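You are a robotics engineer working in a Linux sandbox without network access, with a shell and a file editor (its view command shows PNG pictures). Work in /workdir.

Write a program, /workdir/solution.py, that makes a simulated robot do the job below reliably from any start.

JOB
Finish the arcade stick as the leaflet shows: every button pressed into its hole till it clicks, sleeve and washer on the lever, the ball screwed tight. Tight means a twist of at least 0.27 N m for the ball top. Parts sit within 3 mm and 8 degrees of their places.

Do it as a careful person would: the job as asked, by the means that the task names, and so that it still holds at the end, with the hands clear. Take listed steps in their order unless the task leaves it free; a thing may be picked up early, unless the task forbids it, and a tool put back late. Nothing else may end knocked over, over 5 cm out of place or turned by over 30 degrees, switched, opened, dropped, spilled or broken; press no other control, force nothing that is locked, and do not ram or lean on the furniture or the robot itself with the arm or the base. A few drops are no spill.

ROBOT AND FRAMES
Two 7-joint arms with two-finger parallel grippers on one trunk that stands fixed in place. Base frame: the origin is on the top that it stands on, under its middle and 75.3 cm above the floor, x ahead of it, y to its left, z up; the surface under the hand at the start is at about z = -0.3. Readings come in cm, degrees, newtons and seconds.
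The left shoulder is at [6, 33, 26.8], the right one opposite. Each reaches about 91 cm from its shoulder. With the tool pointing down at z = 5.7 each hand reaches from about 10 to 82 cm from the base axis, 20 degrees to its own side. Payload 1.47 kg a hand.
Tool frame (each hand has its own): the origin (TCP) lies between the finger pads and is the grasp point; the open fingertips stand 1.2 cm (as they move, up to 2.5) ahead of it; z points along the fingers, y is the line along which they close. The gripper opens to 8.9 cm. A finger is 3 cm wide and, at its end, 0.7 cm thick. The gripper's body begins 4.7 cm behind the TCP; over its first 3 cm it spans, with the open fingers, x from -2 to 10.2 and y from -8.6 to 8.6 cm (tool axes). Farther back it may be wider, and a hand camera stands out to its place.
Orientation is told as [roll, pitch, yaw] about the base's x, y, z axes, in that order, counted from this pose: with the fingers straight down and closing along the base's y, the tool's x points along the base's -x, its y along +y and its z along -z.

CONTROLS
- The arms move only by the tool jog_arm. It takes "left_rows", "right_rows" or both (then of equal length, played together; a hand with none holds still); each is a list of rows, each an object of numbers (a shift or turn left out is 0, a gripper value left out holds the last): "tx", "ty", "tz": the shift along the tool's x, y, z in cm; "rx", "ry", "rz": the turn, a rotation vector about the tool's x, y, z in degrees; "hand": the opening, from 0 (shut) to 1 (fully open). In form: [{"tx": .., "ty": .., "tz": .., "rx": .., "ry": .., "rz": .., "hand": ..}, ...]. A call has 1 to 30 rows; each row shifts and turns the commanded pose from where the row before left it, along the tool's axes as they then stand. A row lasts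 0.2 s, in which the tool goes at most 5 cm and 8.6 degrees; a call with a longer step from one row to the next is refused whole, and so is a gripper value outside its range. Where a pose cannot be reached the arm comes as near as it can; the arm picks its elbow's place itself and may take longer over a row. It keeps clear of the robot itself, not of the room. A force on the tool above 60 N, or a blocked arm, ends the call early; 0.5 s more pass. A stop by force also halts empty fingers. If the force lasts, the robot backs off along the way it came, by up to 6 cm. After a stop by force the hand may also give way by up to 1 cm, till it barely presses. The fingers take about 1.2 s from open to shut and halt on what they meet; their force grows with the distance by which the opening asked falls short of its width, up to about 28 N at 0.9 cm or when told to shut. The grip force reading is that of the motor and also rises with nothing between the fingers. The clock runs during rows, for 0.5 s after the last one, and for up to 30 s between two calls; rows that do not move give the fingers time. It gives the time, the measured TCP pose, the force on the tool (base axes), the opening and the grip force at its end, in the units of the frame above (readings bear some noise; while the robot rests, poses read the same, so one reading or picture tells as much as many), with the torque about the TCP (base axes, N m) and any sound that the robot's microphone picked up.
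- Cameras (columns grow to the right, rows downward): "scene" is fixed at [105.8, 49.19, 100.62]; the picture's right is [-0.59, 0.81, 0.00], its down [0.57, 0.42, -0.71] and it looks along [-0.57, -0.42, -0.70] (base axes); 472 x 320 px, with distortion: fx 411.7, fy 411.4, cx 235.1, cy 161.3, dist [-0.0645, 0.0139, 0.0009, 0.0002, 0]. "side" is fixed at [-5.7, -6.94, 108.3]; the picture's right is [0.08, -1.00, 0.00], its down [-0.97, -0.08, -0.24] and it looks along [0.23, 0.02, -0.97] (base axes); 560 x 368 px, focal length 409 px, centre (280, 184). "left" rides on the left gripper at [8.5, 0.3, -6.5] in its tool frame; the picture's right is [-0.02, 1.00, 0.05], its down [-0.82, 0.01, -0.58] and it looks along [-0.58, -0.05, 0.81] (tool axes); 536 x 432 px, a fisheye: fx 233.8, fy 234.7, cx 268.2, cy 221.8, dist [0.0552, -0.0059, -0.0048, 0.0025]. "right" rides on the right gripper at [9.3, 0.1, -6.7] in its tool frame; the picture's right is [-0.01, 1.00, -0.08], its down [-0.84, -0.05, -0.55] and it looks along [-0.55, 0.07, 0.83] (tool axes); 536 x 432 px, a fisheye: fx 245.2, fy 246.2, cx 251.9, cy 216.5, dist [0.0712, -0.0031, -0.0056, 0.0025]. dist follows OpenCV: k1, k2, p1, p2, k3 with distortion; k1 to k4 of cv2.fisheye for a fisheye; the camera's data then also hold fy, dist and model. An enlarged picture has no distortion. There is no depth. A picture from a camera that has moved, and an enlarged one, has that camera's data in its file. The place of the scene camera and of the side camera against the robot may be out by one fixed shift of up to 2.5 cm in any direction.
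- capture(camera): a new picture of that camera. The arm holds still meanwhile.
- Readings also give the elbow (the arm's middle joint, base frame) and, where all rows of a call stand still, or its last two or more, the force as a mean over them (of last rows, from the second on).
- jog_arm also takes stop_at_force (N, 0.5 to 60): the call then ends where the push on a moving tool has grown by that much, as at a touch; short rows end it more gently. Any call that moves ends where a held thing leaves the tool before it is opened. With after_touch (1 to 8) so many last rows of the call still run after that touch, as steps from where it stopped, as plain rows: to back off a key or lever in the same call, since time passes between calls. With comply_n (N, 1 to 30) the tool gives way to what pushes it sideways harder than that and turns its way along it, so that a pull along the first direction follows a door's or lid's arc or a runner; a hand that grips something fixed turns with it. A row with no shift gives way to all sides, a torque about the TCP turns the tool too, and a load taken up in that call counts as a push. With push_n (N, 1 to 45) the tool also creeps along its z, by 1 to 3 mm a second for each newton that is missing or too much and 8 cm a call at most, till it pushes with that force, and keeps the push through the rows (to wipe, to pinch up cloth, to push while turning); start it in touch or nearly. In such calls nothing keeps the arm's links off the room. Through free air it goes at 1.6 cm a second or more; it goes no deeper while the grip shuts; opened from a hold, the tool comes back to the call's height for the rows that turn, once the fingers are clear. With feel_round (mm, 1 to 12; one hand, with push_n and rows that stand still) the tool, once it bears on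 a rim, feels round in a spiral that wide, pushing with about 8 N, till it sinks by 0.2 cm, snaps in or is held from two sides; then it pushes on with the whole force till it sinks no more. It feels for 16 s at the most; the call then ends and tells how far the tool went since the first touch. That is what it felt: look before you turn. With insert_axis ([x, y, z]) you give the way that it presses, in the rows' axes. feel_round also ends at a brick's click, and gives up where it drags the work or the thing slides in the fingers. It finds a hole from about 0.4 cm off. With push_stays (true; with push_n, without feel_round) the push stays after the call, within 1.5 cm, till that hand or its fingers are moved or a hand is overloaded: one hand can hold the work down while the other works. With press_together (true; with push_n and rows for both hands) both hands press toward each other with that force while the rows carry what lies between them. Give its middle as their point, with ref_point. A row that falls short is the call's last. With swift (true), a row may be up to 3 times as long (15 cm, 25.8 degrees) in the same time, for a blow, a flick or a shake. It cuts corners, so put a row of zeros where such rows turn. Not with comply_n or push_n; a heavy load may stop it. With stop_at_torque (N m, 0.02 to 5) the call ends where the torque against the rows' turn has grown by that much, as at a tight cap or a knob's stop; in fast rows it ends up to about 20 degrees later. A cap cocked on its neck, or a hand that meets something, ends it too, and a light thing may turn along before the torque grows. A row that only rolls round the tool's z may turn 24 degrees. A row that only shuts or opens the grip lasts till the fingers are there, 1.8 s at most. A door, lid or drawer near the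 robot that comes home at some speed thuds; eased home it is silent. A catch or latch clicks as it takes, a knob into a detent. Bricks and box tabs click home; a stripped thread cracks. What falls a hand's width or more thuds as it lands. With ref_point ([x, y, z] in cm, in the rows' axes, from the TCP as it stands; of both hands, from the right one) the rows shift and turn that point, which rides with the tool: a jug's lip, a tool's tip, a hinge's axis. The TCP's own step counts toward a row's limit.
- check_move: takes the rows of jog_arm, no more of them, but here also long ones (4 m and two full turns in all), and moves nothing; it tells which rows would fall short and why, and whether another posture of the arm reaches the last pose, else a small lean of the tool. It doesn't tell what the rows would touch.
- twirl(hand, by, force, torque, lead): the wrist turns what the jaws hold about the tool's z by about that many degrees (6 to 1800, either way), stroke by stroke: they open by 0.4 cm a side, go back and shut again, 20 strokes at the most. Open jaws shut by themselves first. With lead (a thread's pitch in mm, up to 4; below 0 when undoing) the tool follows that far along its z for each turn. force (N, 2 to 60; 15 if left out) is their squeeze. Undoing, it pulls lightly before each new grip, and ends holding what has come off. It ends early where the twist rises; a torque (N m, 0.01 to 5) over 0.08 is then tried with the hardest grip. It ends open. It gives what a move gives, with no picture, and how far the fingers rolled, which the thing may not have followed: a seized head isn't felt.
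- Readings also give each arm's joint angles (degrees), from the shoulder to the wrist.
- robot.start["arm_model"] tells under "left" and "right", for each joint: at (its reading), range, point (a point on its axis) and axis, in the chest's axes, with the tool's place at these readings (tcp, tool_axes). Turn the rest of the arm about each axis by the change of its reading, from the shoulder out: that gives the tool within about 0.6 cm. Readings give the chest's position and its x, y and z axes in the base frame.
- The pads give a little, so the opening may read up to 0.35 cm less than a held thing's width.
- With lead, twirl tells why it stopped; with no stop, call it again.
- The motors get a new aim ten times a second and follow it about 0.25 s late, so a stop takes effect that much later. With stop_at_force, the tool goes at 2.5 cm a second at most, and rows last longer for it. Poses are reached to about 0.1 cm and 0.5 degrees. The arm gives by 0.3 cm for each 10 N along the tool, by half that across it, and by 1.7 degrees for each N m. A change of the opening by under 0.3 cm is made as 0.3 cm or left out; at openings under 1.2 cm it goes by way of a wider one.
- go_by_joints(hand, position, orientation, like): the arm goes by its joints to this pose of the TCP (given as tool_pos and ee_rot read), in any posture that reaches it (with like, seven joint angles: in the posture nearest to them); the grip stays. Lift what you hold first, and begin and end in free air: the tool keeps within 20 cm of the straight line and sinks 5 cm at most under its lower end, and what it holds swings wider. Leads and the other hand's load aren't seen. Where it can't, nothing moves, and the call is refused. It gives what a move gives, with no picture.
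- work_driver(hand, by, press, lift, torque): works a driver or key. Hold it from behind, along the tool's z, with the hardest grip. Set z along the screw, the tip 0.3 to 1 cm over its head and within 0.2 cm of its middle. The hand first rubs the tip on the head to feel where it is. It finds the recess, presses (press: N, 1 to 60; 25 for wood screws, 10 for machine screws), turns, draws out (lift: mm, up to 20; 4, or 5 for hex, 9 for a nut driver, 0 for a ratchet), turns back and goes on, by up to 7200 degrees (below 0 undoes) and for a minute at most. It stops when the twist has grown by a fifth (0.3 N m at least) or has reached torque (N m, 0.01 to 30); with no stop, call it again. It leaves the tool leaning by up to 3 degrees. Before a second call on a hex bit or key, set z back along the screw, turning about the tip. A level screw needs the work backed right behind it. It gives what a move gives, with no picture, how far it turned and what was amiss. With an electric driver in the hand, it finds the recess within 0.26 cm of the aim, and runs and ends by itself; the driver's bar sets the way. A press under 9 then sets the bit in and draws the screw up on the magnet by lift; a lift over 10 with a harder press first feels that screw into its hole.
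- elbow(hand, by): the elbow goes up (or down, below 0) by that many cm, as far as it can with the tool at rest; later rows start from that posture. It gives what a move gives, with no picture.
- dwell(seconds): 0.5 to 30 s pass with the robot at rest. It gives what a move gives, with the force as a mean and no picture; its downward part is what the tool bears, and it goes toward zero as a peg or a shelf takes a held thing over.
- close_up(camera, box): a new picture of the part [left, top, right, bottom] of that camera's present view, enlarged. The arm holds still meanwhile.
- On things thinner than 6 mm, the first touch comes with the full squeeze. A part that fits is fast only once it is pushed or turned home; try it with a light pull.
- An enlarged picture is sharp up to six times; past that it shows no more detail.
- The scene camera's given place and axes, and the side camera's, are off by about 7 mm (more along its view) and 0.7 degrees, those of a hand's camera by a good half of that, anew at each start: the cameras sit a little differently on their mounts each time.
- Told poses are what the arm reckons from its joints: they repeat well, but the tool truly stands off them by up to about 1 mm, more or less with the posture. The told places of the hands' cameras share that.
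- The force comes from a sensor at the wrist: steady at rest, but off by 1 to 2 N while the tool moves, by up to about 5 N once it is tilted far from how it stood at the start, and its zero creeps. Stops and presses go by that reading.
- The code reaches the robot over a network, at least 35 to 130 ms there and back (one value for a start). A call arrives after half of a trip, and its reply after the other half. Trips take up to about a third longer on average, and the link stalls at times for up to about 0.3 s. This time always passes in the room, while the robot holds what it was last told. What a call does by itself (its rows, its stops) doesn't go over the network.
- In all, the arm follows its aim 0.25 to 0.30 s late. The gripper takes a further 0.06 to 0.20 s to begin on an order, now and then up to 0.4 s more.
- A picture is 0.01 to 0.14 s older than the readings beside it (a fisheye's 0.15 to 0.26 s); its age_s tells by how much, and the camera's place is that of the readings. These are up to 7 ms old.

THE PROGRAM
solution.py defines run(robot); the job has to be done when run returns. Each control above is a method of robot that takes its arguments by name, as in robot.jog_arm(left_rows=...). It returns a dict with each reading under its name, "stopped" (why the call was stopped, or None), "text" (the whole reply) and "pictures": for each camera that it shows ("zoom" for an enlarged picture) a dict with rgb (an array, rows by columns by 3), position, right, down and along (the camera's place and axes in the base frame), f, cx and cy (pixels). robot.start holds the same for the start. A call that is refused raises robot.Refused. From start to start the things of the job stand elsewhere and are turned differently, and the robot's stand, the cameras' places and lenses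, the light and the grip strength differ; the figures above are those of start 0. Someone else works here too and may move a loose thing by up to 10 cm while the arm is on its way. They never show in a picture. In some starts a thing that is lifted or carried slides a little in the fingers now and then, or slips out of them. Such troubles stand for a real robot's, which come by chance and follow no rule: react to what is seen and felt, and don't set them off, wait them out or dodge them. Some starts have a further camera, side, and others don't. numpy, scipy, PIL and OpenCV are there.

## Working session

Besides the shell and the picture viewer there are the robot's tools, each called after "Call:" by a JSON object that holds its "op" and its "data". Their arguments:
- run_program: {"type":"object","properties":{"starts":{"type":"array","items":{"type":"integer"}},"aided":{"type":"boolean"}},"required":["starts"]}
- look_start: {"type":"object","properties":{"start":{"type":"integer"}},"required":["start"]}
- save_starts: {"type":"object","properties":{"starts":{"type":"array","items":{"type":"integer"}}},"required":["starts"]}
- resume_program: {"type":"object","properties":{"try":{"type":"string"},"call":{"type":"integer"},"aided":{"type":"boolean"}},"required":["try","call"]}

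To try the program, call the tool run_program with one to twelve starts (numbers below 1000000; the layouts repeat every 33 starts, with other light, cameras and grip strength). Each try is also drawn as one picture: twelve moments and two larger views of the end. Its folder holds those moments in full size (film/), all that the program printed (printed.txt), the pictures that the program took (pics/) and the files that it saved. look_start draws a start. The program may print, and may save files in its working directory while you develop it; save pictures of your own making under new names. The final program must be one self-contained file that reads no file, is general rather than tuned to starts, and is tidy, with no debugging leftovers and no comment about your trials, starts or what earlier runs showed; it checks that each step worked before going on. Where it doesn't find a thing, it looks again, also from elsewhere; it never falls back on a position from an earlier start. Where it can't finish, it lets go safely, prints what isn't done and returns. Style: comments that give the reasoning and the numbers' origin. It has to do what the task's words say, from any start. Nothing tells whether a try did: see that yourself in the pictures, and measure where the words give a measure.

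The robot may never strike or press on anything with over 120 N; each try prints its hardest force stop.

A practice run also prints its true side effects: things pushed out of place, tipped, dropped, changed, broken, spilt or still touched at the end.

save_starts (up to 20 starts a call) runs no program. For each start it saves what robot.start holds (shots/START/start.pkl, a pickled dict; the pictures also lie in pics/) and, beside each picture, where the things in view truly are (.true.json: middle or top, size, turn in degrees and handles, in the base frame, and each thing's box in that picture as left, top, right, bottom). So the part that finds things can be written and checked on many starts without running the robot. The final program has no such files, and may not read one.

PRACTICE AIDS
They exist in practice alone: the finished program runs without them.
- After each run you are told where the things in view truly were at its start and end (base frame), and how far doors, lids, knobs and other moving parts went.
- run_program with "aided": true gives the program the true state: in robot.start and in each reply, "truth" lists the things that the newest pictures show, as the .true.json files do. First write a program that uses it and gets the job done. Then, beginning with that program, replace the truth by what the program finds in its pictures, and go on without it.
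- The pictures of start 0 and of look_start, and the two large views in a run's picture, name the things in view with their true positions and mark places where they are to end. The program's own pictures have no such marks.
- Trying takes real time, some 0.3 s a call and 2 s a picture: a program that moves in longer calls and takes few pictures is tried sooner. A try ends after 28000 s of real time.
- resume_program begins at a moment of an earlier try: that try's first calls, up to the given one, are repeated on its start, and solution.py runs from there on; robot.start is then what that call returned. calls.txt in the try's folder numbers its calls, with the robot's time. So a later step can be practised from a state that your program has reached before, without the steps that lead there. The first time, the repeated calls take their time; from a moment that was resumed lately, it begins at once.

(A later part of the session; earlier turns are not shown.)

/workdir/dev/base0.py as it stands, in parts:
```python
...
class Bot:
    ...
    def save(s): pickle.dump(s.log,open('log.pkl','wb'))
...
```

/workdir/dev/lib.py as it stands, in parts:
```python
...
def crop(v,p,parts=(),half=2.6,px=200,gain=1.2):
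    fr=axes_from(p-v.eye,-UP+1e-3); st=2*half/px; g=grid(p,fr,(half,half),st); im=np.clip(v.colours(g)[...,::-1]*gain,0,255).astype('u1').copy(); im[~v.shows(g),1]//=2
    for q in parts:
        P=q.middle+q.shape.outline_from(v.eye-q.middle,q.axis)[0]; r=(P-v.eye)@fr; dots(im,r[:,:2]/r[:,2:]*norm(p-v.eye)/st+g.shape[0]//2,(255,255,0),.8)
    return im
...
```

View /tmp/mend.png

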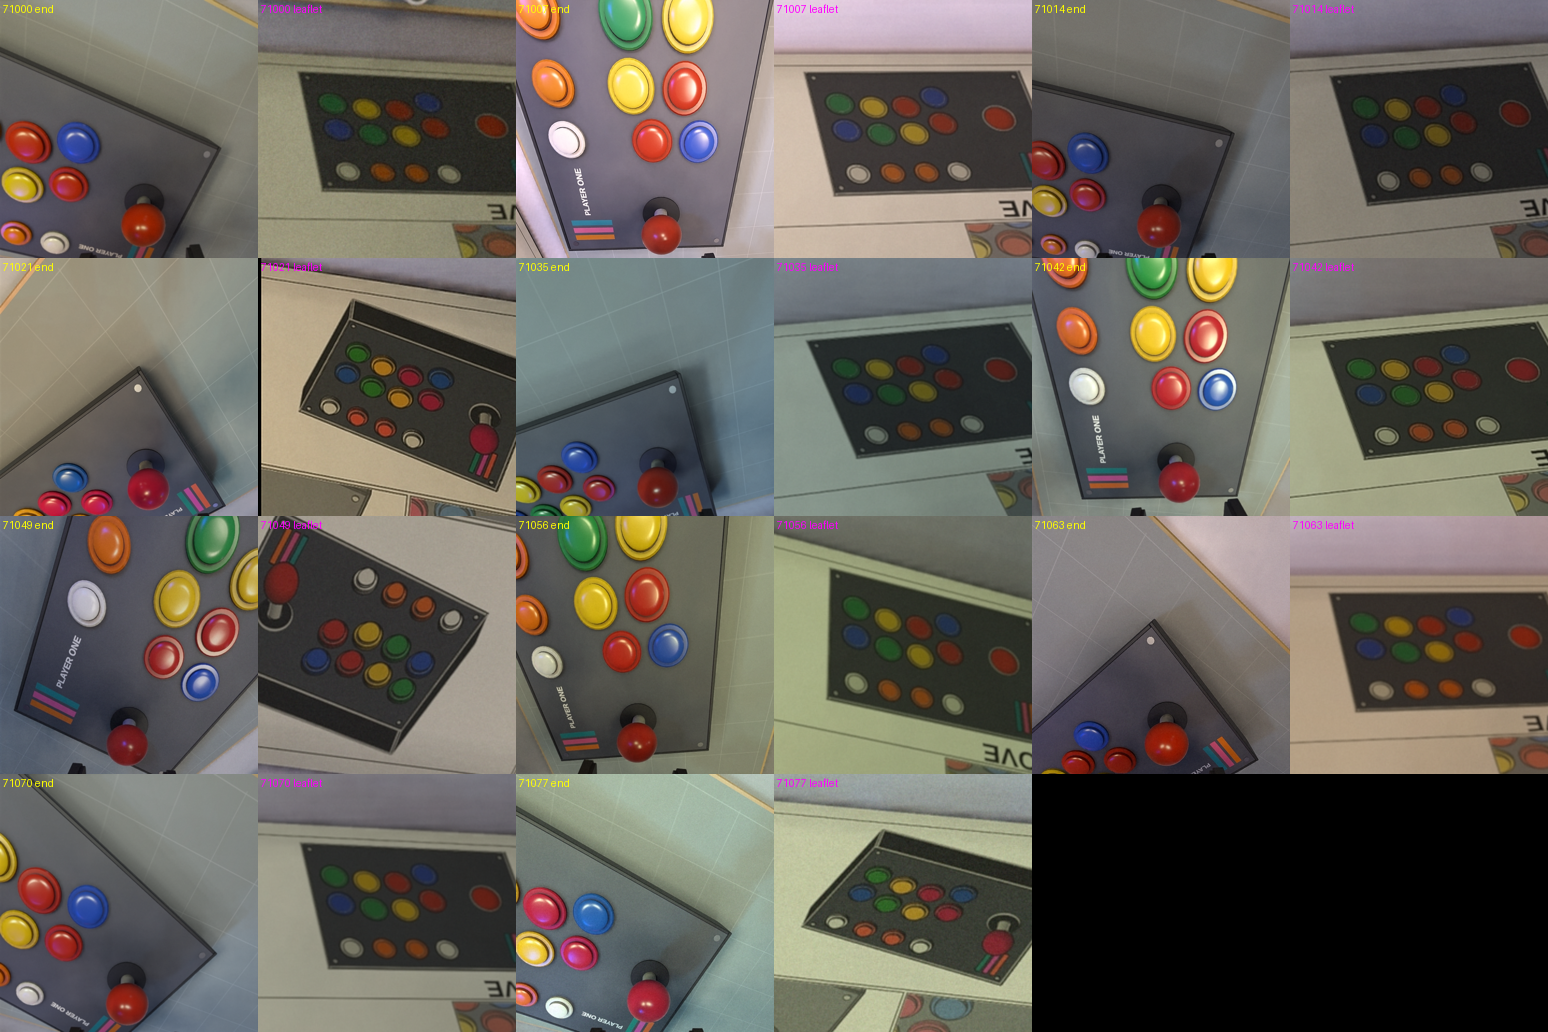

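```bash
cd /workdir; cat > /tmp/mont4.py <<'E'
import glob
import numpy as np, cv2
from PIL import Image, ImageDraw
W=380
im=Image.new('RGB',(W*4,W*3))
for i,d in enumerate(sorted(glob.glob('runs/036_start*'))):
    fs=sorted(glob.glob(d+'/film/*.png'))
    fr=[cv2.imread(f).astype(float) for f in fs]
    chroma=[a.max(2)-a.min(2) for a in fr]
    diff=np.clip(chroma[-1]-np.max(chroma[:4],axis=0)-15,0,None)
    y,x=np.unravel_index(cv2.GaussianBlur(diff,(0,0),18).argmax(),diff.shape)
    q=Image.open(fs[-1]).convert('RGB').crop((x-75,y-80,x+75,y+70)).resize((W,W),Image.LANCZOS)
    ImageDraw.Draw(q).text((3,3),d[-5:],fill=(255,0,255))
    im.paste(q,(i%4*W,i//4*W))
im.save('/tmp/mend2.png')
E
python3 /tmp/mont4.py
```

```text
(no output)
```

View /tmp/mend2.png

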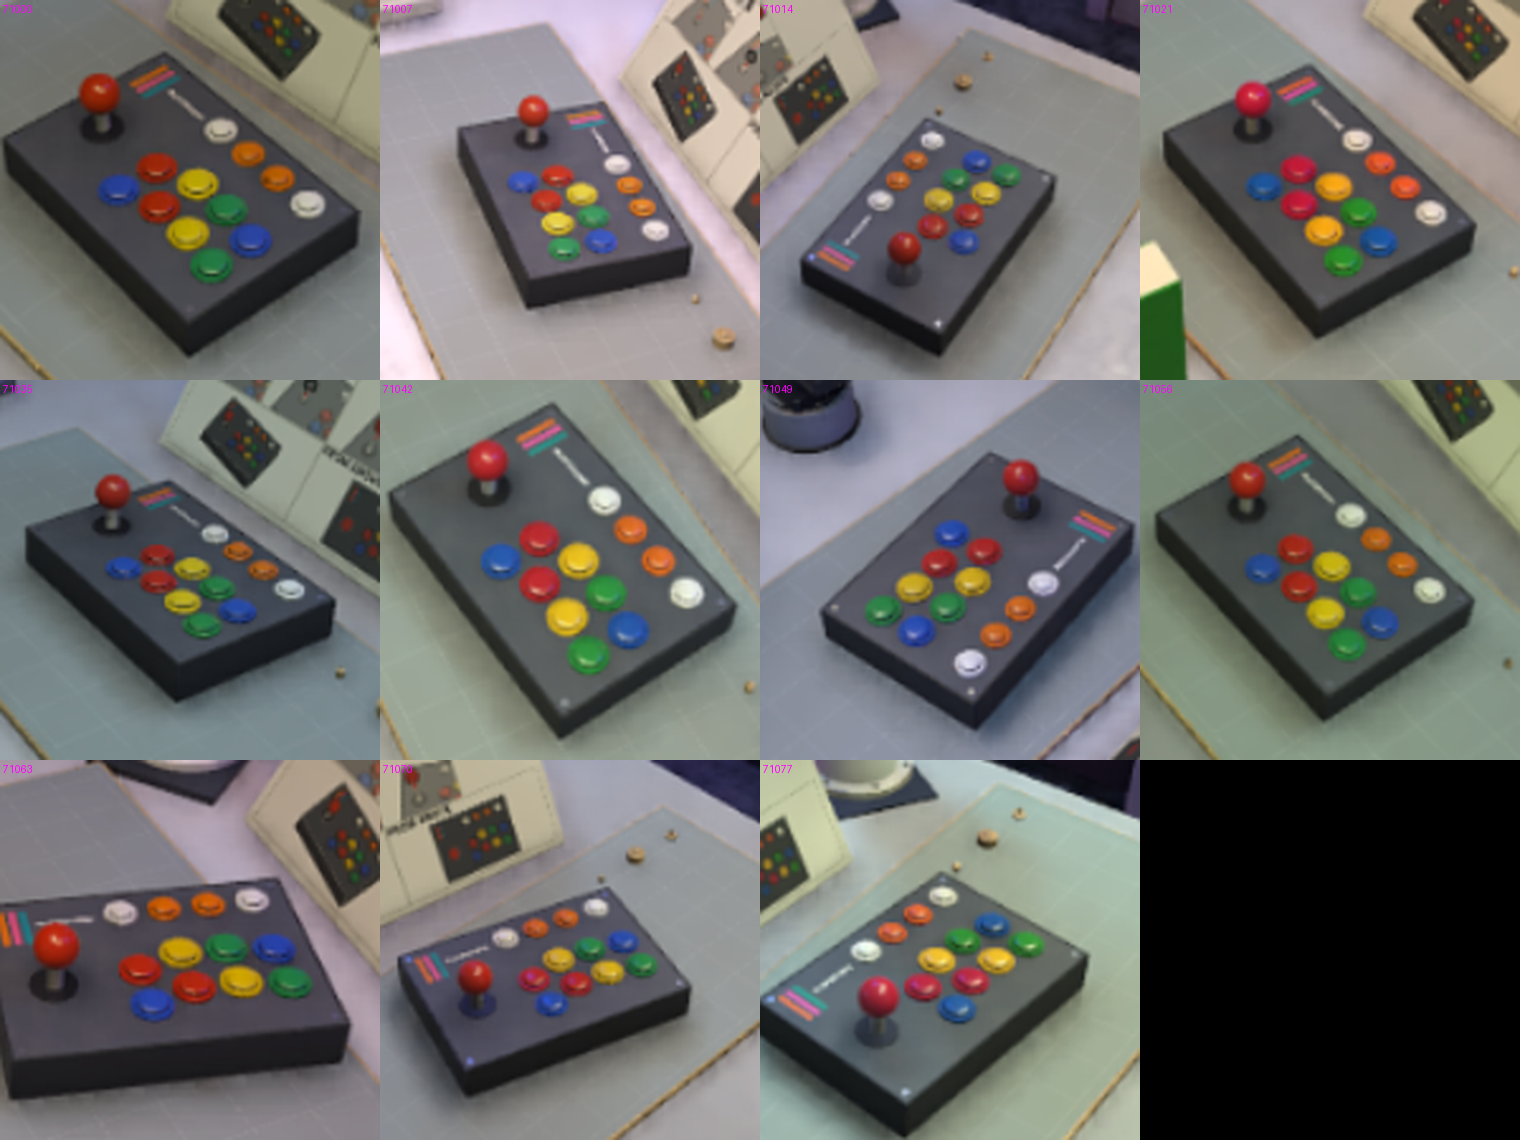

